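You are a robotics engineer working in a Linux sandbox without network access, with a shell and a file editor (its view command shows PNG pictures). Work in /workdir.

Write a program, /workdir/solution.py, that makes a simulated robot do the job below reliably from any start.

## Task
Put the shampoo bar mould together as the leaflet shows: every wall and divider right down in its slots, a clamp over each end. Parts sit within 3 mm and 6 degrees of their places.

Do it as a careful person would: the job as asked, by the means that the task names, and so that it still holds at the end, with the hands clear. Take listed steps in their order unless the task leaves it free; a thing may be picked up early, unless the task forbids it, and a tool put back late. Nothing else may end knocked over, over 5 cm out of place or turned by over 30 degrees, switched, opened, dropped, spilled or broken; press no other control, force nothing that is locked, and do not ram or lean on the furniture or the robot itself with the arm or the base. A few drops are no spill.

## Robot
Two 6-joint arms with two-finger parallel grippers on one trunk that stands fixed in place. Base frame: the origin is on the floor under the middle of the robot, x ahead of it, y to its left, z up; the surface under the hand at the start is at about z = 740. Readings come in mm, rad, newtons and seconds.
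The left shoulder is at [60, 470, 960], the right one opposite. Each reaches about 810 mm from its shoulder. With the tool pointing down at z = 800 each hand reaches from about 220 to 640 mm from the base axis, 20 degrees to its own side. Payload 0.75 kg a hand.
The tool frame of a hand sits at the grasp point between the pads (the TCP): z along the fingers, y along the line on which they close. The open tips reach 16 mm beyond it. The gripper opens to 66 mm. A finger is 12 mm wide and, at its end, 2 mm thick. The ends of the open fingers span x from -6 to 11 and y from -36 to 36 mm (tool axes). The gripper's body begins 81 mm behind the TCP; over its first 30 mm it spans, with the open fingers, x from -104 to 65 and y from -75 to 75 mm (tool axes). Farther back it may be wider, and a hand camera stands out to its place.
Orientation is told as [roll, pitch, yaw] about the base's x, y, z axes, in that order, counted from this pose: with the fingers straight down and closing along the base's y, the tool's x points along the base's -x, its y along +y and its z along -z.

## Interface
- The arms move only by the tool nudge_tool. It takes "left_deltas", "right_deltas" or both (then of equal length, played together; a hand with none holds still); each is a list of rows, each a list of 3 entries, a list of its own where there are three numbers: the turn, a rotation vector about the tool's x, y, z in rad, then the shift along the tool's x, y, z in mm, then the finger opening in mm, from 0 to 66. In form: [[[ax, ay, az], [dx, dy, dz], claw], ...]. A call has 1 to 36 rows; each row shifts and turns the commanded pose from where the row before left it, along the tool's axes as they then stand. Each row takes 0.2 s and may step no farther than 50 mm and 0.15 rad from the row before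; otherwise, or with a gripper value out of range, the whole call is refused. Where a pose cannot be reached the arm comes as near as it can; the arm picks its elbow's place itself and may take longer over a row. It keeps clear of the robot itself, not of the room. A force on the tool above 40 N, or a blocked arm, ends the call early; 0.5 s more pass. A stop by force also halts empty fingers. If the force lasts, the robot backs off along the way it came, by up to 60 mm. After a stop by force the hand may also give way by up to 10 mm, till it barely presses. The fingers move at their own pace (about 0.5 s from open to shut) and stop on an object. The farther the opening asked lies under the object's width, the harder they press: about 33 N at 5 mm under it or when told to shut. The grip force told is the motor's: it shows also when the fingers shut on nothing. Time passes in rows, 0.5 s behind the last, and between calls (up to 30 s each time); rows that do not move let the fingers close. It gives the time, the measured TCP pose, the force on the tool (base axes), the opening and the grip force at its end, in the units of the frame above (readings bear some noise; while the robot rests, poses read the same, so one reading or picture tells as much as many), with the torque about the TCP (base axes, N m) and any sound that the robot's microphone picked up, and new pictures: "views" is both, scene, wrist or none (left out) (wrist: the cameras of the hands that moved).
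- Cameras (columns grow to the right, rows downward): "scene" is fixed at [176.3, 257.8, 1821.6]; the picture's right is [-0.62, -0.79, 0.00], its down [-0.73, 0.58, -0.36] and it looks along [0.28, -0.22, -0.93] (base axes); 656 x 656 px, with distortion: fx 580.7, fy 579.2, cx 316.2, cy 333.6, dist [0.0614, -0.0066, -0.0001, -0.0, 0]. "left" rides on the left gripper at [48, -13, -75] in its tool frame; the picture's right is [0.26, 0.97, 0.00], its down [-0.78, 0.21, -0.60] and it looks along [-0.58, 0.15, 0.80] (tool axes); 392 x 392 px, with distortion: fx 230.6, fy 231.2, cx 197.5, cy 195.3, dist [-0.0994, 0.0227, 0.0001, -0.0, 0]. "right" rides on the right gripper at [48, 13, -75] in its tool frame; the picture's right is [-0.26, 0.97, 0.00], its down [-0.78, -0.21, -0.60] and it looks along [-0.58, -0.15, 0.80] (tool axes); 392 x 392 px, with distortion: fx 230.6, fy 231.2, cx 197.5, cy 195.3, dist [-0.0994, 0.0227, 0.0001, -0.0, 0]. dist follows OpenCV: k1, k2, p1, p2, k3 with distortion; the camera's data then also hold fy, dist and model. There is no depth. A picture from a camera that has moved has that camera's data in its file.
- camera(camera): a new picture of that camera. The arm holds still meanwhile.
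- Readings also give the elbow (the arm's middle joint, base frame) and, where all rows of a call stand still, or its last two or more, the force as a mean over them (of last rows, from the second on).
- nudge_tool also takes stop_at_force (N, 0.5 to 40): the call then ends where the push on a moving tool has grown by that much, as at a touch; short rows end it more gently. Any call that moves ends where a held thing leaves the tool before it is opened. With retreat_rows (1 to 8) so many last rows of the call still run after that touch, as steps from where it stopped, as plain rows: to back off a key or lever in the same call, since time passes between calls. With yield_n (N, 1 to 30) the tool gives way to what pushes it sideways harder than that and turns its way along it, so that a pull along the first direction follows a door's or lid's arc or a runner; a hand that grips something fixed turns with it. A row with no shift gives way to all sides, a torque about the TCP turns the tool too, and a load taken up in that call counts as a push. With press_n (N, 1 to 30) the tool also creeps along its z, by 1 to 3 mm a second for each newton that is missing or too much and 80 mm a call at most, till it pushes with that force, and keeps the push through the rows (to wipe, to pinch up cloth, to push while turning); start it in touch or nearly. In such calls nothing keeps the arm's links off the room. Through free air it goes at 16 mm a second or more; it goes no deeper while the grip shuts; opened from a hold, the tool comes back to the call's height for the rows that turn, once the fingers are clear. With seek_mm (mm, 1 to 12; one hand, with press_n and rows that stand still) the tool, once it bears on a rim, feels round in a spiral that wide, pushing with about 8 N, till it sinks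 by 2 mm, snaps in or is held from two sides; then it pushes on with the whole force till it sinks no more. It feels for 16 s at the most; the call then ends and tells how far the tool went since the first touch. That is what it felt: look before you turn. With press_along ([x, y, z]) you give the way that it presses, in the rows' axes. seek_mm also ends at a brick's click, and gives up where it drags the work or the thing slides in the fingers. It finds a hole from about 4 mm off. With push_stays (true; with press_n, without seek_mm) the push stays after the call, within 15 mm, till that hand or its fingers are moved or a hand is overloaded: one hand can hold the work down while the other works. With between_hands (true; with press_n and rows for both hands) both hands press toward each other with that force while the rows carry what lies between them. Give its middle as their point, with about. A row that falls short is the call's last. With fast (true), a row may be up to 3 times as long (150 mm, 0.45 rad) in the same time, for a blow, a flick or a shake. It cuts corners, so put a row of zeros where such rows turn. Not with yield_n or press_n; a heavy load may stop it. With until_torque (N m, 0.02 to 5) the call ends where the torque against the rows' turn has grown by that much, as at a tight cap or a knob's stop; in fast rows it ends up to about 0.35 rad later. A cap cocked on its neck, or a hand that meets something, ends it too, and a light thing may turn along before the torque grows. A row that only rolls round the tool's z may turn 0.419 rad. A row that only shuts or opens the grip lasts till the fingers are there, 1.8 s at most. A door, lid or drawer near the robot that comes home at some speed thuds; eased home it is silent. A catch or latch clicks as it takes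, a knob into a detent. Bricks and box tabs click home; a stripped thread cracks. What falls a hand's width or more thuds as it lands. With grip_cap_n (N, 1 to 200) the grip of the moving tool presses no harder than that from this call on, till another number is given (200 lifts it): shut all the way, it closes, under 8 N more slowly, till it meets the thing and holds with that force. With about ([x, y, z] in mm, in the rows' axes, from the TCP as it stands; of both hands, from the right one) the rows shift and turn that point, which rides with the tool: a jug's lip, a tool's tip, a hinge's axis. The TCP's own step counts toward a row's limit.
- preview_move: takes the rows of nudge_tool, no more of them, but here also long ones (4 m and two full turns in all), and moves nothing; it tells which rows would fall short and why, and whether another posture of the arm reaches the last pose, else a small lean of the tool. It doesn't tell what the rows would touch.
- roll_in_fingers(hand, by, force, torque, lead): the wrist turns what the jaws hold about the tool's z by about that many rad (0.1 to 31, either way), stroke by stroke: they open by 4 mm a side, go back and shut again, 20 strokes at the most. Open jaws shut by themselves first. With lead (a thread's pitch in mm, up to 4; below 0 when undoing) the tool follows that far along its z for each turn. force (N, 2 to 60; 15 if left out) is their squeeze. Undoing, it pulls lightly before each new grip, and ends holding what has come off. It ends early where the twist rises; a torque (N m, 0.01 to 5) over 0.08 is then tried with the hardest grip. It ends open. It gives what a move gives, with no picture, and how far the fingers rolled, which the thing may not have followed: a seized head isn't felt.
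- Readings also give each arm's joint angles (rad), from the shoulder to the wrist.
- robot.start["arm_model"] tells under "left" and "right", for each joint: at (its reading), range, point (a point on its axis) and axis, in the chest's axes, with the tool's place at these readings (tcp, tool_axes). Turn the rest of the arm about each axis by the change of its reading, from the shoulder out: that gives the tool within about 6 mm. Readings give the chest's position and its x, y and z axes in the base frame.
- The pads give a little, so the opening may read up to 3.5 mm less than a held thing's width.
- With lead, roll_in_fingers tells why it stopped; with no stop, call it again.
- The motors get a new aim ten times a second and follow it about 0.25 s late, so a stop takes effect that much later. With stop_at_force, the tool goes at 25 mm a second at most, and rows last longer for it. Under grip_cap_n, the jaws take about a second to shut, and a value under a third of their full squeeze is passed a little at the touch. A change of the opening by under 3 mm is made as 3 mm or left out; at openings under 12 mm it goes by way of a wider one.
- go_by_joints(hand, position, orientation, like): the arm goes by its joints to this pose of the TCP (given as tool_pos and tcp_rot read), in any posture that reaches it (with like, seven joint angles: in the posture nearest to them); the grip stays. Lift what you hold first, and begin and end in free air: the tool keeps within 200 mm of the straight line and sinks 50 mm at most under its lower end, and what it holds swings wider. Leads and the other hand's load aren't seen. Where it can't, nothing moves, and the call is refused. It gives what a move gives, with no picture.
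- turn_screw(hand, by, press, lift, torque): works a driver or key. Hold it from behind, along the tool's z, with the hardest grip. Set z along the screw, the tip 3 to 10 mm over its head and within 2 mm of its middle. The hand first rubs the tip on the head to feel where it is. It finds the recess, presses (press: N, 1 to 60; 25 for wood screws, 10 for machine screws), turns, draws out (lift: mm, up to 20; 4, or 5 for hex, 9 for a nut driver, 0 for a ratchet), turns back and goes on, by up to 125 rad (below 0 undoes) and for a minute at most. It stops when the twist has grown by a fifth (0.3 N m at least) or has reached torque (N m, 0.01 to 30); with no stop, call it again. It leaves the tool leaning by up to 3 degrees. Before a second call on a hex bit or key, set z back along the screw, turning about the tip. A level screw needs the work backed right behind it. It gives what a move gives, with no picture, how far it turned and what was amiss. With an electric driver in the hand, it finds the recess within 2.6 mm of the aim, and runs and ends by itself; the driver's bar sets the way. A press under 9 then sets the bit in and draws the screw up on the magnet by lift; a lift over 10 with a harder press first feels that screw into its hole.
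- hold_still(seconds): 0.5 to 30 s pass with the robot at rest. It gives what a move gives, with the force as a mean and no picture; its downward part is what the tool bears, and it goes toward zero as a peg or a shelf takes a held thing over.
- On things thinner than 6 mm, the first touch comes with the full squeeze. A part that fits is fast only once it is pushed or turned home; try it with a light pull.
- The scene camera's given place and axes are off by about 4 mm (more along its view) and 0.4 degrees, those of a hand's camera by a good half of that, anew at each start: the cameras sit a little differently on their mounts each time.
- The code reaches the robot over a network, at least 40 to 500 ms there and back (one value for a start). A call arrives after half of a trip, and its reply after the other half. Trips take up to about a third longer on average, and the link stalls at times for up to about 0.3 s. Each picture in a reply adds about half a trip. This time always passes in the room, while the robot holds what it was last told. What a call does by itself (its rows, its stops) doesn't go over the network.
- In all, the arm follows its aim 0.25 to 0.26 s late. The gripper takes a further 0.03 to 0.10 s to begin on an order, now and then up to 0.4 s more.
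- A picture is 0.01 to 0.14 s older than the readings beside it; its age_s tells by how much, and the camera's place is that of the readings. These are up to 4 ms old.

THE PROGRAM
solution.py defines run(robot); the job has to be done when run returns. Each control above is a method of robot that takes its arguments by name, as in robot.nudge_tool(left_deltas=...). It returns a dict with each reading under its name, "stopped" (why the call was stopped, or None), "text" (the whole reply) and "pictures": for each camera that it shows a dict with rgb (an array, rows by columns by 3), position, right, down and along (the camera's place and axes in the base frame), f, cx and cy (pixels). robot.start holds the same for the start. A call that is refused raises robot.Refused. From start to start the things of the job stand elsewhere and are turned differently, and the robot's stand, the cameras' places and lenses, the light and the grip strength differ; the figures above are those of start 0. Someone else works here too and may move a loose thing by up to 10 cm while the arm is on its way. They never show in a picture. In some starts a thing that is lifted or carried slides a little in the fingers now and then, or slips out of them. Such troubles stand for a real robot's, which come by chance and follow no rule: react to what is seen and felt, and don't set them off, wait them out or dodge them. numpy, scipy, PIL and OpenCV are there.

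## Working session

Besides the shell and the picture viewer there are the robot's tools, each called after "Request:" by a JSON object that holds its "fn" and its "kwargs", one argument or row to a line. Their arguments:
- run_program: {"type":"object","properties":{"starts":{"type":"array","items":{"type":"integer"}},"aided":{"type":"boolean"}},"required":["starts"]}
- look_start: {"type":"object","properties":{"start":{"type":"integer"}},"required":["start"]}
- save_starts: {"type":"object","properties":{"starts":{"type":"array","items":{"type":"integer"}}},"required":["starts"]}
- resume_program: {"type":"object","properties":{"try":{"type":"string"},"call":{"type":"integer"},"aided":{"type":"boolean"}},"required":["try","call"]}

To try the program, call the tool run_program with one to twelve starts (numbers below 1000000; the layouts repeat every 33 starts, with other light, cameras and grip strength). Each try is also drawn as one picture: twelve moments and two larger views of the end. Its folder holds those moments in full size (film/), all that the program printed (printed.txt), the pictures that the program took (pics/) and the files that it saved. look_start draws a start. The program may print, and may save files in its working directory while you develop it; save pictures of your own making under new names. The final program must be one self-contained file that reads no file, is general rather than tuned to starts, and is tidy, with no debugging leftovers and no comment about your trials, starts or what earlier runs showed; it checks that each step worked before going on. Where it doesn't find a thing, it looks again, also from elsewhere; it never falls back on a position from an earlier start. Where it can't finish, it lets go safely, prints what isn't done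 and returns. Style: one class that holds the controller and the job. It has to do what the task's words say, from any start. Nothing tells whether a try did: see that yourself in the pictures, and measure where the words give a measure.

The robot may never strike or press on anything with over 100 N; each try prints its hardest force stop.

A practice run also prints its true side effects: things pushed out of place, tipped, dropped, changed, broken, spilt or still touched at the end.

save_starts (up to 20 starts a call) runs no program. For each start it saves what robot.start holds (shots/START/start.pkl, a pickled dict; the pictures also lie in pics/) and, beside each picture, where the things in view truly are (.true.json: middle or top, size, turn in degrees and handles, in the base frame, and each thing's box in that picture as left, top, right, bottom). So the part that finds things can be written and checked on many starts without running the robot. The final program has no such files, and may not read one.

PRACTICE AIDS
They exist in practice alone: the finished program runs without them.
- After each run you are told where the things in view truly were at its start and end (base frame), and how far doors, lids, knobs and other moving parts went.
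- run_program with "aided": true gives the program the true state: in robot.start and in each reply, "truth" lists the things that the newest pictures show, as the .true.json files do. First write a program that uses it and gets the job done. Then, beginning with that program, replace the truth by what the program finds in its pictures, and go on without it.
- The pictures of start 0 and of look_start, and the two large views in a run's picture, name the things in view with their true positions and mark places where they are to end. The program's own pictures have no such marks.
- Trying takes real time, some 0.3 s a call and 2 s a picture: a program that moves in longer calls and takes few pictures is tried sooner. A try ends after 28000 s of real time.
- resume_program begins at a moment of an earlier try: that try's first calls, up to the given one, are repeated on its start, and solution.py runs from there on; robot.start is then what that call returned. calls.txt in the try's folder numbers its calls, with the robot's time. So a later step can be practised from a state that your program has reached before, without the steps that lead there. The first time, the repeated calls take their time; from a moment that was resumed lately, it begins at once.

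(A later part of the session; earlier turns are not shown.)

```bash
cd /workdir && sed -n '/== pick right clamp/,$p' runs/033_start146/log.txt | sed 's/#.*s \(left\|right\)/# \1/' | cut -c1-150 | head -40; echo; awk '/== pick left side/{n++} n>=2' runs/033_start152/log.txt | sed 's/ #.*//' | cut -c1-120 | head -34
```

```text
== pick right clamp [376 -326 767] t 612.8
    L83 base 0.95 abs [-10.4 2.5] yaw -55 true 124 # left jump [-0.2 -0.1 1.1] [0.4 -0.0 -0.1] q [0.97 0.22 1.86 0.07 0.32 -0.04]
    L84 clamp 0.91 abs [-5.4 -0.1 1.6] dyaw 1 tilt 4 # right jump [4.4 -2.0 6.0] [0.1 -0.5 -0.3] q [0.23 0.27 1.95 0.18 1.00 -2.13]
  !! SETBACK the clamp has slipped out of the fingers t 633.9 L 84 l w 65.8 z 945 r w 0.0 z 827
  !! stop left [333 31 946] t 634.9 e tool; the commanded pose is now the measured one []
    C85 scene base [0.94 0.67] abs [-5.5 0.6] yaw -56 true 124
== pick right clamp [379 -323 769] t 650.1
    L86 base 0.94 abs [-10.3 2.7] yaw -55 true 124 # left jump [0.3 -0.1 0.5] [-0.1 -0.1 -0.0] q [0.97 0.24 1.84 0.07 0.31 -0.04]
    L87 FAIL clamp 0.00 abs [9.6 -1.1 21.6] dyaw 17 tilt 90 # right jump [0.0 0.0 0.0] [0.0 0.0 0.0] q [0.23 0.29 1.96 0.21 0.99 -2.12]
  !! SETBACK the clamp is not where it was t 666.7 L 87 l w 65.8 z 950 r w 66.0 z 855
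    C88 scene base [0.94 0.67] abs [-5.6 0.8] yaw -56 true 124
    L89 board 0.91 abs [-4.0 0.9] yaw -88 true -89 # right jump [-1.0 -0.1 -1.0] [-0.2 -0.0 -0.2] q [0.45 -0.02 2.04 -0.06 1.05 -0.04]
    L90 board 0.92 abs [-4.0 1.1] yaw -88 true -89 # right jump [-0.5 -4.5 4.5] [1.4 0.3 0.2] q [0.66 -0.01 2.02 -0.07 1.05 0.17]
    K91 at [370 -293] [0.80 0.68] abs [-4.7 -0.7 5.0] dyaw 3 tilt 90 up [0.11 0.97 0.22] 3s
== stand up right
    L92 clamp 0.80 abs [-3.6 -0.8 3.8] dyaw 4 tilt 90 # right jump [0.5 -6.5 0.7] [0.9 0.1 -0.6] q [0.48 0.05 2.14 -0.07 0.88 0.07]
    L93 clamp 0.82 abs [-2.8 -0.7 4.3] dyaw 1 tilt 90 # right jump [0.8 1.5 3.2] [1.3 0.9 0.3] q [0.47 0.52 1.64 -0.05 1.31 0.11]
  !! stop right [386 -316 774] t 723.1 e tool; the commanded pose is now the measured one []
  !! SETBACK the clamp has slipped out of the fingers t 724.7 L 93 l w 65.8 z 965 r w 0.0 z 794
    C94 scene base [0.94 0.66] abs [-5.6 0.8] yaw -56 true 124
== stand up right
    L95 clamp 0.80 abs [-3.0 0.7 4.2] dyaw 3 tilt 90 # right jump [1.4 0.3 0.3] [0.2 0.0 -0.5] q [0.50 0.07 2.12 -0.09 0.89 0.09]
    L96 clamp 0.81 abs [-2.5 0.1 4.2] dyaw 1 tilt 90 # right jump [1.4 -0.8 -1.5] [0.6 0.5 0.2] q [0.47 0.52 1.65 -0.05 1.30 0.15]
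  !! SETBACK the clamp is not in the fingers t 763.1 L 96 l w 65.8 z 965 r w 0.0 z 771
    C97 scene base [0.94 0.66] abs [-5.6 0.8] yaw -56 true 124
== stand up right
    L98 clamp 0.77 abs [-1.8 -0.3 4.1] dyaw 3 tilt 90 # right jump [0.5 -0.6 -0.0] [-0.0 0.1 0.1] q [0.51 0.07 2.13 -0.09 0.88 0.09]
    L99 clamp 0.81 abs [-1.2 -0.8 4.1] dyaw 2 tilt 90 # right jump [1.2 -0.8 -0.3] [0.3 0.3 0.2] q [0.48 0.51 1.67 -0.06 1.29 0.17]
  !! SETBACK the clamp is not in the fingers t 800.9 L 99 l w 65.8 z 965 r w 0.0 z 771
Not done, as the clamp is not in the fingers: clamp, clamp
== end t 813.0 fitted 9

== pick left side [582 347 780] t 209.6
    L34 base 0.88 abs [8.0 6.4] yaw -39 true 142
    L35 side 0.95 abs [8.0 -0.6 0.0] dyaw 1 tilt 0
  plan cost 0.10 tilt 0 lean -18 tips [0 0 7] w 11.5
    L36 side 0.73 rel [-1.0 0.9 0.4]
    L37 side 0.70 rel [-1.4 0.1 0.5]
    L38 side 0.80 rel [-1.3 0.7 -0.4]
  in1 side near [0.6 0.2 0.4] far [0.7 -0.7 6.7] F [-1 4 2]
  down 2s  near [-0.6 -0.0 -0.2] far [-0.6 -0.5 -0.1] F [-10 17 4]
    L39 side 0.95 rel [-0.9 -0.0 0.1]
  sits [0.3 -1.2 -0.1 0.3 -1.1 0.2]
== pick right end [659 -329 774] t 257.0
    L40 base 0.95 abs [9.7 4.5] yaw -39 true 142
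    L41 end 0.92 abs [6.5 -0.7 -0.0] dyaw -1 tilt 0
  plan cost 4.02 tilt 7 lean 0 tips [-26 0 1] w 9.0
    L42 end 0.83 rel [-1.0 0.6 0.2]
    L43 end 0.88 rel [-1.3 0.6 0.9]
    L44 end 0.80 rel [-1.3 -0.0 -0.0]
  in1 end  near [1.2 -0.9 39.3] far [1.5 -0.2 46.6] F [0 1 4]
  down 11s near [-0.1 -0.5 0.4] far [-0.1 -0.3 1.5] F [18 18 -2]
    L45 end 0.93 rel [-1.6 -0.6 0.0]
  sits [-0.9 -0.2 -0.2 -0.9 -0.6 0.3]
== pull left base [403.3 43.5] -39 -> [345.0 50.0] -49 room [16 15 15 19 25 30 36 41]
    L46 base 0.93 abs [10.4 4.6] yaw -39 true 142
    L47 base 0.93 abs [10.3 4.5] yaw -39 true 142
    L48 base 0.89 abs [10.8 4.9] yaw -40 true 141
    L49 base 0.86 abs [11.9 4.4] yaw -41 true 139
    L50 base 0.71 abs [-3.2 1.5] yaw -44 true 138
    L51 base 0.68 abs [-19.0 -1.4] yaw -45 true 138
    L52 base 0.58 abs [-14.2 -0.6] yaw -45 true 138
    L53 base 0.59 abs [-18.9 0.6] yaw -47 true 138
    L54 base 0.56 abs [-24.8 1.3] yaw -48 true 138
    L55 base 0.57 abs [-25.1 -2.8] yaw -49 true 138
    L56 base 0.75 abs [-8.2 -1.3] yaw -43 true 138
```

```bash
cd /workdir && ls && wc -l src/* && cat src/g_job*
```

```text
an1.py
an2.py
an3.py
an4.py
build.py
core.py
core_old.py
dd.py
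dev.py
kin.py
kk.py
kres0.pkl
kres1.pkl
kres_1.1_.04_3.pkl
kres_1.5_.025.pkl
kres_1.5_.04_2.pkl
kres_1.5_.06.pkl
ktrue.pkl
kv.py
lib0.py
modes
mont.py
o0.txt
o1.txt
p1.py
p10.py
p11.py
p12.py
p13.py
p14.py
p15.py
p16.py
p2.py
p3.py
p4.py
p5.py
p6.py
p7.py
p8.py
p9.py
pics
replay.py
runs
shots
sm.py
sol_024.py
solution.py
src
src_024
start0
sub.py
t1.py
t10.py
t11.py
t12.py
t13.py
t14.py
t15.py
t16.py
t17.py
t18.py
t19.py
t2.py
t20.py
t21.py
t22.py
t23.py
t24.py
t25.py
t26.py
t27.py
t28.py
t29.py
t3.py
t30.py
t31.py
t32.py
t4.py
t5.py
t6.py
t7.py
t8.py
t9.py
tab.py
tfind.py
v
vis.py
zz.py
   72 src/a_geom.py
   98 src/b_arm.py
  189 src/c_parts.py
  305 src/d_vis.py
  211 src/e_motion.py
  219 src/f_find.py
  490 src/g_job.py
  151 src/z_dev.py
 1735 total
    # ------------------------------------------------------------ making room

    def room_round(self, thing, T):
        """The free space on the bench round a thing, if it stood at T."""
        others = [b for b in self.things() if b.parent is None and b is not thing]
        outline = np.vstack([apply(inv(T) @ world(b), b.shape.points[::5]) for b in others] + [np.full(3, 1e3)])
        beyond = np.abs(outline[:, :2]) - thing.shape.boxes[:, 1, :2].max(0)
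        return (np.linalg.norm(np.maximum(beyond, 0), axis=1) + np.minimum(beyond.max(1), 0)).min()

    def hand_room(self, T, thing):
        """The free space round a hand's body at T, whose fingers are at a thing."""
        balls, radii = apply(T, HAND_BALLS[2:, :3]), HAND_BALLS[2:, 3]
        points = np.vstack([apply(world(b), b.shape.points[::7]) for b in self.things() if b is not thing])
        ground = np.where((balls[:, 0] + radii > CLUTTER_X) & (np.abs(balls[:, 1]) + radii > CLUTTER_Y), CLUTTER_Z, TABLE_Z)
        room = np.minimum(np.linalg.norm(balls[:, None] - points, axis=2).min(1), balls[:, 2] - ground) - radii
        return room.min()

    def arm_cost(self, hand, T):
        """How awkward it is for an arm to have its tool at T."""
        return strain(self.joints(hand, T)) + 0.2 * max(0, 15 - deck_room(T))

    def work_cost(self, hand, T, thing):
        """How awkward it is for a hand to be at T with its fingers at a thing."""
        return self.arm_cost(hand, T) + 0.3 * max(0, 12 - self.hand_room(T, thing))

    def free_place(self, hand, thing, cost):
        """The pose on the open table near a hand that has room round it for a thing and the least further cost."""
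        places = [flat(x, y * SIDE[hand], TABLE_Z, yaw) for x in range(290, 400, 25) for y in range(170, 440, 35)
                  for yaw in np.arange(0, 2 * np.pi, np.pi / 8)]
        places = sorted(((self.room_round(thing, T), T) for T in places), key=lambda p: -p[0])[:len(places) // 2]
        return min(places, key=lambda p: cost(p[1]) + 0.08 * max(0, 40 - p[0]) + 0.003 * abs(p[1][1, 3]))[1]

    def pull(self, hand, thing, grip, width, route):
        """Grips the base or a board, or a part that stands on it, and slides it along a route."""
        arm = self.arms[hand]
        arm.claw = 66.0
        self.travel(hand, self.within_reach(hand, shifted(world(thing) @ grip, (0, 0, 120))))
        self.confirm(hand, thing)
        self.glide(hand, shifted(world(thing) @ grip, (0, 0, 55)), step=15)
        self.confirm(hand, thing)
        rim = width == RIM_WIDTH
        arm.claw = width + (16 if rim else 24)
        for aside in (0, 3, -3):
            self.settle(hand, shifted(world(thing) @ grip @ frame((0, aside, 0)), (0, 0, 14)), within=0.9)
            self.slide(hand, (0, 0, -14 - 5 * rim))
            if (self.pose(hand) - world(thing) @ grip)[2, 3] < 4.5:
                break
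        self.set_claw(hand, 0.0)
        require(self.grips_well(hand, width), f'the {thing.name} is not in the fingers')
        grip, lead = inv(world(thing)) @ self.pose(hand), np.array([0, 0, -2.0 * rim, 0, 0, 0])
        # The arm and the grip give, so the hand leads by as much as the thing is seen to trail.
        for k, T in enumerate(route + route[-1:] * 2):
            if k >= len(route) and pose_distance(T, world(thing)) < 22:
                break
            goal, held = T @ grip, inv(self.pose(hand)) @ world(thing)
            self.glide(hand, frame(goal[:3, 3] + lead[:3], rot(lead[3:]) @ goal[:3, :3]), step=6, free=False)
            require(self.grips_well(hand, width, 12), f'the {thing.name} has slipped out of the fingers')
            thing.local, thing.doubt = on_table(self.pose(hand) @ held), 5.0
            self.confirm(hand, thing)
            miss = np.r_[(goal - world(thing) @ grip)[:2, 3], 0, 0, 0, wrap(yaw_of(T) - yaw_of(world(thing)))]
            lead = np.clip(lead + 0.7 * miss, *np.outer((-1, 1), (35, 35, 2, 0, 0, 0.35 if rim else 0.1)))
        self.glide(hand, blend(self.pose(hand), world(thing) @ grip, 0.7), free=False)
        self.set_claw(hand, width + (7 if rim else 14))
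        self.lift(hand, 50)
        arm.claw, thing.doubt = 66.0, 5.0
        self.lift(hand, 70, step=20)
        self.confirm(hand, thing)

    def draw_board_near(self, hand, limit):
        """Pulls a board toward the robot, if a part on it would have to tilt beyond the limit to be reached."""
        board, start = self.boards[hand], world(self.boards[hand])
        parts, toward = self.group(board)[1:], (shoulder(hand) - start[:3, 3]) * [1, 1, 0]
        for way in range(0, 160, 10):
            board.local = goal = shifted(start, way * toward / np.linalg.norm(toward))
            most = EASY_TILT if way else limit
            if all(any(self.tilt_to_take(hand, p, grip) <= most for grip, _ in self.grips(p.kind)[::-1]) for p in parts):
                break
        board.local = start
        if way:
            grips = [(p.home @ flat(0, 0, 0, flip) @ hold((offset * (p.kind.length / 2 - 12), 0, 20 - p.kind.height / 2), lean), p)
                     for p in parts for flip in (0, np.pi) for offset in (-1, 0, 1) for lean in (0, 0.2, 0.4)]
            grip, part = min(grips, key=lambda g: 0.02 * abs(apply(g[0], (0, 0, FINGER_TIP))[0]) + 0.01 * g[0][1, 3]
                             + max(strain(self.joints(hand, T @ g[0])) for T in (start, goal)))
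            self.pull(hand, board, grip, part.kind.thick, [blend(start, goal, k / 3) for k in (1, 2, 3)])
            board.drawn += (world(board) - start)[:3, 3]
            for clamp in self.parts:
                clamp.found = clamp.found and not (clamp.parent is None and clamp.hand == hand)
            self.survey()

    def put_board_back(self, hand):
        """Slides a board that has been drawn near back to its place, by its block."""
        board = self.boards[hand]
        if np.linalg.norm(board.drawn) > 30:
            self.survey()
            start = world(board)
            goal = shifted(start, -board.drawn)
            grip = min((flat(0, BLOCK_AT, 0, flip) @ hold((0, 0, 18), lean) for flip in (0, np.pi) for lean in (0, 0.2)),
                       key=lambda g: max(strain(self.joints(hand, T @ g)) for T in (start, goal)))
            self.pull(hand, board, grip, BLOCK_WIDTH, [blend(start, goal, k / 3) for k in (1, 2, 3)])
            board.drawn += (world(board) - start)[:3, 3]

    def base_routes(self):
        """Ways of the base to where both arms work well, each with a cost for its length and for lack of room."""
        start = world(self.base)
        goals = [flat(x, y, TABLE_Z, WORK_YAW + yaw) for x in (345, 365, 385) for y in range(-40, 90, 15) for yaw in (-0.05, 0.05)]
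        costs = [0.15 * T[0, 3] + 0.15 * abs(T[1, 3]) - min(self.room_round(self.base, T), 35) for T in goals]
        for k, early, aside, part in itertools.product(np.argsort(costs)[:14], (0, 0.3, 0.6), (-30, 0, 30), (0, 0.3, 0.6, 1)):
            x, y = (start[:2, 3] * (1 - early) + goals[k][:2, 3] * early) + (0, aside)
            middle = flat(x, y, TABLE_Z, yaw_of(start) + part * wrap(yaw_of(goals[k]) - yaw_of(start)))
            route = [blend(A, B, n / 4) for A, B in ((start, middle), (middle, goals[k])) for n in range(1, 5)]
            room = min(15, *[self.room_round(self.base, T) for T in route])
            yield costs[k] - room + 0.05 * (pose_distance(start, middle) + pose_distance(middle, goals[k])), route

    def base_grips(self):
        """The grips that a free hand can take on a side wall in the base, or else on a rim, each with a cost."""
        walls = [(p.local[1, 3], 52, SIDE_WALL.thick) for p in self.group(self.base)[1:] if p.kind is SIDE_WALL]
        for hand, (y, z, width), flip, x, lean in itertools.product(
                HANDS, walls or [(s * RIM_AT, 17, RIM_WIDTH) for s in (-1, 1)], (0, np.pi), (-80, -40, 0, 40, 80), (0.15, 0.3, 0.45, 0.6)):
            grip = flat(x, y, 0, flip) @ hold((0, 0, z), lean)
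            cost = self.work_cost(hand, world(self.base) @ grip, self.base)
            if cost < 4 and self.arms[hand].held is None:
                yield NS(cost=cost + abs(lean - 0.2) + 0.3 * (hand == 'right'), hand=hand, grip=grip, width=width)

    def draw_base_near(self):
        """Slides the base toward where both arms work well, by a grip that makes it turn as it should of itself."""
        base, start = self.base, world(self.base)
        if 310 < start[0, 3] < 410 and -60 < start[1, 3] < 100 and abs(wrap(yaw_of(start) - WORK_YAW)) < 0.22:
            return
        grips, pairs, options = list(self.base_grips()), [], []
        require(grips, 'the base is out of reach')
        for cost, route in self.base_routes():
            twisting = drag_lever([start] + route, np.array([g.grip[:2, 3] for g in grips]))
            pairs += [(cost + 0.3 * max(0, lever - 25) + 8 * g.cost, g, route) for g, lever in zip(grips, twisting)]
        for cost, g, route in sorted(pairs, key=lambda p: p[0])[:300]:
            strains = list(itertools.takewhile(lambda c: c < 4, (self.work_cost(g.hand, T @ g.grip, base) for T in route)))
            options.append((cost + 8 * max(strains, default=np.inf) - 10 * len(strains), g, route[:len(strains)]))
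        _, g, route = min(options, key=lambda o: o[0])
        self.park(OTHER[g.hand])
        self.pull(g.hand, base, g.grip, g.width, route)
        self.park(g.hand)

    # ------------------------------------------------------------ taking a part

    @staticmethod
    def grips(kind):
        """The tool's poses on a part, each with a cost."""
        return [(flat(0, 0, 0, flip) @ hold((-offset, 0, kind.height / 2 - kind.grip), lean),
                 1.2 * abs(lean - 0.3) + 0.008 * abs(offset - 10) + 0.5 * (lean < 0))
                for flip in (0, np.pi) for lean in np.radians(range(-24, 37, 6)) for offset in kind.offsets]

    def tilted(self, hand, part, tilt):
        """A part's pose when it is tilted on its lower edge toward the arm's shoulder."""
        T = upright(part)
        return T @ turned(part.kind.foot, (tilt * np.sign(T[:3, 1] @ (T[:3, 3] - shoulder(hand))), 0, 0))

    def tilt_to_take(self, hand, part, grip):
        """How far a part has to tilt in its holder for the arm to reach this grip on it."""
        for tilt in np.linspace(0, MOST_TILT, 16):
            q = self.joints(hand, self.tilted(hand, part, tilt) @ grip)
            if abs(q[5]) > 2.8:
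                break
            if joint_room(q) > 0:
                return tilt
        return np.inf

    def seat_cost(self, hand, kind, grip):
        """How awkward it is to bring a part home with the tool at this pose on the base."""
        cost = max(self.arm_cost(hand, shifted(world(self.base) @ grip, (0, 0, z))) for z in (0, kind.depth + 15))
        pads = np.mgrid[-9:15:2, -1:2:2, -14:18:5].reshape(3, -1).T * [1, kind.thick / 2 + 2.5, 1]
        return cost + 100 * (cost > 50 or any(inside(p.shape.boxes, apply(inv(p.home) @ grip, pads)).any()
                                              for p in self.parts if self.fitted(p)))

    def plan(self, hand, part, seats):
        """The easiest way to take a part from where it stands to one of these poses on the base."""
        kind, options = part.kind, []
        for grip, cost in self.grips(kind):
            strains = [self.seat_cost(hand, kind, seat @ grip) for seat in seats]
            tilt = self.tilt_to_take(hand, part, grip) if min(strains) < 50 else np.inf
            if tilt < np.inf:
                options.append(NS(cost=cost + min(strains) + 14 * tilt + 200 * max(0, tilt - 0.12), grip=grip, tilt=tilt,
                                  seat=seats[np.argmin(strains)], near_end=np.sign(grip[0, 0]), width=kind.thick,
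                                  rest=frame(-kind.foot)))
        return min(options, key=lambda o: o.cost, default=NS(cost=np.inf))

    def hover(self, hand, goal):
        """Goes to where the camera sees the whole of what is to be gripped at the goal."""
        self.arms[hand].claw = 66.0
        self.travel(hand, self.within_reach(hand, shifted(goal, (0, 0, 65) + 35 * goal[:3, 0] * [1, 1, 0])))

    def grasp(self, hand, part, plan, supposed, opening):
        """Closes the fingers on a part as planned, which brings it into the supposed pose, and lifts it."""
        arm, goal = self.arms[hand], supposed @ plan.grip
        arm.plan, arm.claw, gap = plan, min(66.0, opening), 0 if stands(part) else 16
        self.glide(hand, goal @ frame((0, 0, -32)), step=12)
        self.settle(hand, goal @ frame((0, 0, -gap)), goal[:3, 2], within=1.2, tries=3)
        if gap:
            self.creep(hand, gap * goal[:3, 2])
        self.set_claw(hand, 0.0)
        require(self.grips_well(hand, plan.width), f'the {part.name} is not in the fingers')
        missed = untwist(inv(goal) @ self.pose(hand)) * [1, 0, 1, 0, 1, 0]
        self.lift(hand, 32 + part.kind.depth * (part.parent is self.base), step=6)
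        require(self.grips_well(hand, plan.width), f'the {part.name} has slipped out of the fingers')
        part.parent, part.local, part.home, arm.held = arm.tool, inv(goal @ twist(missed)) @ supposed, None, part

    def grips_well(self, hand, width, spare=2.5):
        return max(1.2, width - 4.5) < self.reading[hand + '_width'] < width + spare

    def pick(self, hand, part, seats):
        """Takes a part, while the other hand goes to watch the place for it."""
        kind, plan = part.kind, None
        for _ in range(4):
            last, plan = plan, self.plan(hand, part, seats)
            require(plan.cost < np.inf, f'the {part.name} is out of reach')
            taken = self.tilted(hand, part, plan.tilt)
            if last and pose_distance(taken @ plan.grip, self.pose(hand)) < 150:
                break
            self.hover(hand, taken @ plan.grip)
            self.post_watcher(OTHER[hand], part, plan)
            self.confirm(hand, part)
        lean = abs(untwist(inv(taken) @ world(part))[3])
        opening = kind.thick + (14 if part.parent is self.base else 22 + 2 * kind.height * lean)
        self.grasp(hand, part, plan, taken, opening)

    def post_watcher(self, hand, part, plan):
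        seat = world(self.base) @ plan.seat
        watch = self.watch_pose(hand, apply(seat, part.kind.foot + (0, 0, part.kind.depth)),
                                [shifted(seat @ plan.grip, (0, 0, z)) for z in (0, 45, 90)])
        if pose_distance(watch, self.pose(hand)) > 25:
            self.arms[hand].claw = 66.0
            self.travel(hand, watch)
            self.confirm(hand, self.base)

    def stand_up(self, hand, clamp):
        """Takes a fallen clamp by its knob with a leaning hand, and stands it on the table.

        If the hand cannot get at it so, it first lays the clamp where it can.
        """
        def easiest(T, plans):
            return min(((self.work_cost(hand, T @ plan.grip, clamp), plan) for plan in plans), key=lambda p: p[0])

        self.inspect(hand, clamp)
        for most in (2, 4, 6):
            T = world(clamp)
            cost, plan = easiest(T, knob_grips(T, LEANING))
            if cost < most:
                plan.rest = frame(-CLAMP.foot)
                self.carry(hand, clamp, plan)
                break
            cost, plan = easiest(T, leg_grips() if T[2, 2] < -0.5 else knob_grips(T, UPRIGHT))
            require(cost < 8, 'the clamp is out of reach')
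            plan.rest = frame((0, 0, 7), (-np.sign(plan.grip[1, 2]) * np.pi / 2, 0, 0))
            self.carry(hand, clamp, plan, lambda T: min(10, easiest(T, knob_grips(T, LEANING))[0]))
        require(stands(clamp), 'the clamp does not stand')

    def inspect(self, hand, part):
        self.arms[hand].claw = 66.0
        self.travel(hand, self.view_pose(hand, world(part)[:3, 3], 190))
        self.confirm(hand, part)

    def carry(self, hand, part, plan, further=lambda T: 0):
        """Takes a part that lies on the bench to a free place."""
        self.travel(hand, self.within_reach(hand, shifted(world(part) @ plan.grip @ frame((0, 0, -45)), (0, 0, 25))))
        self.confirm(hand, part)
        self.grasp(hand, part, plan, world(part), plan.width + 24)
        self.put_down(hand, further)
        self.inspect(hand, part)

    def put_down(self, hand, further=lambda T: 0):
        """Lowers the held part onto a free place of the table until it bears, and lets it go."""
        arm = self.arms[hand]
        part, rest = arm.held, arm.plan.rest
        goal = self.free_place(hand, part, lambda T: self.work_cost(hand, T @ rest @ inv(part.local), part) + further(T @ rest)) @ rest
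        self.travel(hand, shifted(goal @ inv(part.local), (0, 0, 16)))
        self.creep(hand, np.array([0, 0, -26]))
        self.set_claw(hand, arm.plan.width + 24)
        attach(part, None)
        part.local, part.found, part.doubt, arm.held = shifted(goal, (part.local - goal)[:3, 3] * [1, 1, 0]), True, 5.0, None
        self.glide(hand, shifted(self.pose(hand) @ frame((0, 0, -20)), (0, 0, 25)), free=False)

    # ------------------------------------------------------------ putting a part in

    def watch(self, hand, part, doubt):
        """Looks with both hands at the base and at a held part, which may have slid a long way in the fingers."""
        require(self.grips_well(hand, part.kind.thick), f'the {part.name} has slipped out of the fingers')
        for part.doubt in (doubt, 6.0):
            if self.look([OTHER[hand], hand], part, self.base):
                return
        self.confirm(OTHER[hand], self.base)
        raise RuntimeError(f'the {part.name} is not seen in the fingers')

    def aim(self, part, seat):
        """The seat in the room, shifted and turned as the walls that take the part's ends stand."""
        mouths, moves = apply(seat, part.kind.corners + (0, 0, part.kind.depth - 3)), np.zeros((2, 3))
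        for wall in self.group(self.base)[1:]:
            if wall.home is not None and wall.kind.thick > 5:
                near = inside(wall.shape.boxes + [[-7], [7]], apply(inv(wall.home), mouths))
                moves[near] = (apply(wall.local @ inv(wall.home), mouths) - mouths)[near] @ seat[:3, :3]
        return world(self.base) @ seat @ flat(*moves.mean(0)[:2], 0, (moves[1, 1] - moves[0, 1]) / part.kind.length)

    def misses(self, part, seat):
        """How far a part's two lower corners are from their places, along it, across it and up."""
        return apply(inv(world(self.base) @ seat) @ world(part), part.kind.corners) - part.kind.corners

    def entry(self, part, plan, rise, dither=(0, 0)):
        """The tool's pose with the part's first corner rise mm above the slots, on the slanted way into them."""
        kind, end = part.kind, plan.near_end
        lead = kind.leads[0] - rise * (kind.leads[1] - kind.leads[0]) / STAGGER
        tilt = turned(kind.foot + (end * kind.length / 2, 0, 0), (0, end * STAGGER / kind.length, 0))
        return self.aim(part, plan.seat) @ frame((end * lead + dither[0], dither[1], kind.depth + rise)) @ tilt @ inv(part.local)

    def corners_in(self, hand, part, plan):
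        """Looks how many of a held part's lower corners are in their slots."""
        self.watch(hand, part, 1.0)
        misses = self.misses(part, plan.seat)
        return (misses[:, 2] < part.kind.depth - 2.5).sum() * (np.abs(misses[:, :2]).max() < 5)

    def enter(self, hand, part, plan, dither):
        """Leads a held part's lower corners into their slots one after the other, and tells whether both are in."""
        kind, end = part.kind, plan.near_end
        self.settle(hand, self.entry(part, plan, 10, dither), within=1.2, tries=2)
        self.watch(hand, part, 0.4)
        way = (self.entry(part, plan, -STAGGER) - self.entry(part, plan, 4))[:3, 3]
        self.settle(hand, self.entry(part, plan, 4, dither), way / 10, apply(part.local, kind.corners))
        self.slide(hand, 1.1 * way)
        self.lift(hand, -5, step=3)
        count = self.corners_in(hand, part, plan)
        for lead, sweep in SWEEPS:
            if count == 1:
                level = self.aim(part, plan.seat) @ frame((end * lead * kind.leads[1], 0, kind.depth - 6))
                goals = [level @ turned(kind.corners[int(end > 0)], (0, 0, aside / kind.length)) @ inv(part.local) for aside in sweep]
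                self.glide(hand, *goals, step=1.5, free=False)
                self.glide(hand, goals[-1], step=1.5, free=False)
                count = self.corners_in(hand, part, plan)
        return count == 2

    def lower(self, hand, part, plan):
        """Lets a held part down its slots, moving it about where it catches, and tells whether it is still in them."""
        wiggles, wiggle, height = iter(WIGGLES), (0, 0), self.misses(part, plan.seat)[:, 2].mean()
        # Fingers that reach down past a clamp's bar come to rest on the mould; the clamp drops the rest of the way.
        floor = max(0, 5 - apply(inv(part.local), (0, 0, FINGER_TIP))[2]) * (part.kind is CLAMP)
        while wiggle:
            before, goal = height, max(height - 13, floor - 3)
            self.glide(hand, self.aim(part, plan.seat) @ frame((*wiggle, goal)) @ inv(part.local), step=4, free=False)
            height = min(before, self.misses(part, plan.seat)[:, 2].mean())
            if height < floor + 1.5:
                return True
            wiggle = next(wiggles, None) if before - height < 0.4 * (before - goal) else (0, 0)
        return self.corners_in(hand, part, plan) == 2

    def centre(self, hand, clamp, plan):
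        """Sets a clamp, which no slot guides, down anew until it is seen to lie right over the end wall."""
        for _ in range(3):
            self.watch(hand, clamp, 1.0)
            _, across, heights = self.misses(clamp, plan.seat).T
            if abs(across.mean()) < 1.0 and np.abs(across).max() < 2.2:
                break
            self.lift(hand, 5, step=3)
            over = self.aim(clamp, plan.seat) @ frame((0, 0, 4 + max(0, heights.mean())))
            self.settle(hand, over @ inv(clamp.local), points=apply(clamp.local, CLAMP.corners))
            self.slide(hand, (0, 0, -7))

    def sits_well(self, part, seat):
        misses = self.misses(part, seat)
        (_, across, height), turn = misses.mean(0), np.linalg.norm(untwist(inv(seat) @ part.local)[3:])
        return (np.abs(misses) < (7, 2.7, 2.7)).all() and height < 2 and turn < 0.09 and (part.kind is not CLAMP or abs(across) < 2.1)

    def insert(self, hand, part):
        """Puts the held part into its place, lets go, and checks that it sits right down."""
        arm = self.arms[hand]
        plan = arm.plan
        self.post_watcher(OTHER[hand], part, plan)
        over = self.entry(part, plan, 10)
        self.travel(hand, shifted(over, (0, 0, max(15, TRAVEL_Z - 20 - over[2, 3]))))
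        self.watch(hand, part, 2.0)
        for dither in DITHERS:
            if self.enter(hand, part, plan, dither) and self.lower(hand, part, plan):
                break
            self.lift(hand, max(26, part.kind.depth + 14 - self.misses(part, plan.seat)[:, 2].min()))
        else:
            raise RuntimeError(f'the {part.name} does not go into its slots')
        if part.kind is CLAMP:
            self.centre(hand, part, plan)
        self.set_claw(hand, part.kind.thick + 14)
        attach(part, self.base)
        arm.held = None
        self.lift(hand, 35)
        self.check_seat(hand, part, plan.seat)

    def check_seat(self, hand, part, seat):
        """Looks whether a part that has been let go sits right down. It may have dropped into its place on its own."""
        sights = []
        for T in (part.local, seat):
            part.local, part.doubt = T, 3.0
            sights.append((self.look([OTHER[hand], hand], part, self.base), part.local))
            if sights[-1][0] > 0.7 and self.sits_well(part, seat):
                break
        clarity, part.local = max(sights, key=lambda s: s[0])
        require(clarity and self.sits_well(part, seat), f'the {part.name} does not sit right down')
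        play = np.array([1, 2.7, 0, 0.09, 0, 0.09])
        part.local, part.home = seat @ twist(np.clip(untwist(inv(seat) @ part.local), -play, play)), seat

    # ------------------------------------------------------------ the job

    def fitted(self, part):
        return part.parent is self.base and part.home is not None

    def choose(self, hand, kind, seats):
        """The part to fit next: one that is under way, else the one that leaves the easiest work."""
        waiting = [p for p in self.parts if p.kind is kind and p.hand == hand and not self.fitted(p)]
        begun = [p for p in waiting if p.parent is self.base or p is self.arms[hand].held]
        if begun or len(waiting) == 1:
            return (begun or waiting)[0]
        last = [s for _, k, s in STEPS if k is kind][-1]
        costs = [self.plan(hand, p, seats).cost + (self.plan(hand, waiting[p is waiting[0]], last).cost if len(waiting) == 2 else 0)
                 for p in waiting]
        return waiting[np.argmin(costs)]

    def make_room(self):
        self.survey()
        for hand in HANDS:
            self.draw_board_near(hand, FAIR_TILT)

    def fit_part(self, hand, kind, seats):
        arm = self.arms[hand]
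        self.survey()
        if arm.held is not None and arm.plan.seat is None:
            self.put_down(hand)
        if arm.held is None:
            self.draw_board_near(hand, MOST_TILT)
        for _ in range(2):
            self.draw_base_near()
        part = self.choose(hand, kind, seats)
        if arm.held is None and kind is CLAMP and not stands(part):
            self.stand_up(hand, part)
        if arm.held is None:
            self.pick(hand, part, seats)
        self.insert(hand, part)

    def lose(self, hand):
        """Takes note that a part has left the fingers. A clamp is sought anew; a plate may have dropped into its slots."""
        arm = self.arms[hand]
        part, arm.held = arm.held, None
        if part.kind is CLAMP:
            attach(part, None)
            part.found = False
        else:
            part.parent, part.local, part.doubt = self.base, arm.plan.seat, 5.0

    def draw_back(self, hand):
        """Frees a hand after a setback and raises it, with its part if it still has one."""
        arm = self.arms[hand]
        if arm.held is not None and not self.grips_well(hand, arm.plan.width):
            self.lose(hand)
        if arm.held is None and arm.claw == 0:
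            self.set_claw(hand, self.reading[hand + '_width'] + 10)
        self.lift(hand, max(0, TRAVEL_Z - self.pose(hand)[2, 3]))
        if not arm.command_known and self.pose(hand)[2, 3] > TRAVEL_Z - 30:
            self.go_by_joints(hand, self.joints(hand, self.within_reach(hand, self.pose(hand), 0.1)))

    def persist(self, step, *arguments):
        """Tries a step until it has worked, and gives the last setback if it never does."""
        for _ in range(TRIES):
            try:
                return step(*arguments)
            except (RuntimeError, self.robot.Refused) as setback:
                complaint = str(setback)
                for hand in HANDS:
                    self.draw_back(hand)
                self.base.found = False
        return complaint

    def clear_away(self, hand):
        """Puts down what a hand still holds, and leaves the hand clear of the bench."""
        if self.arms[hand].held is not None:
            self.put_down(hand)
        self.park(hand)

    def build(self):
        self.persist(self.make_room)
        for number, step in enumerate(STEPS):
            complaint = self.persist(self.fit_part, *step)
            if complaint:
                print(f'Not done, as {complaint}:', ', '.join(kind.name for _, kind, _ in STEPS[number:]))
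                break
        for step, hand in itertools.product((self.clear_away, self.put_board_back, self.park), HANDS):
            self.persist(step, hand)


def run(robot):
    MouldBuilder(robot).build()
```

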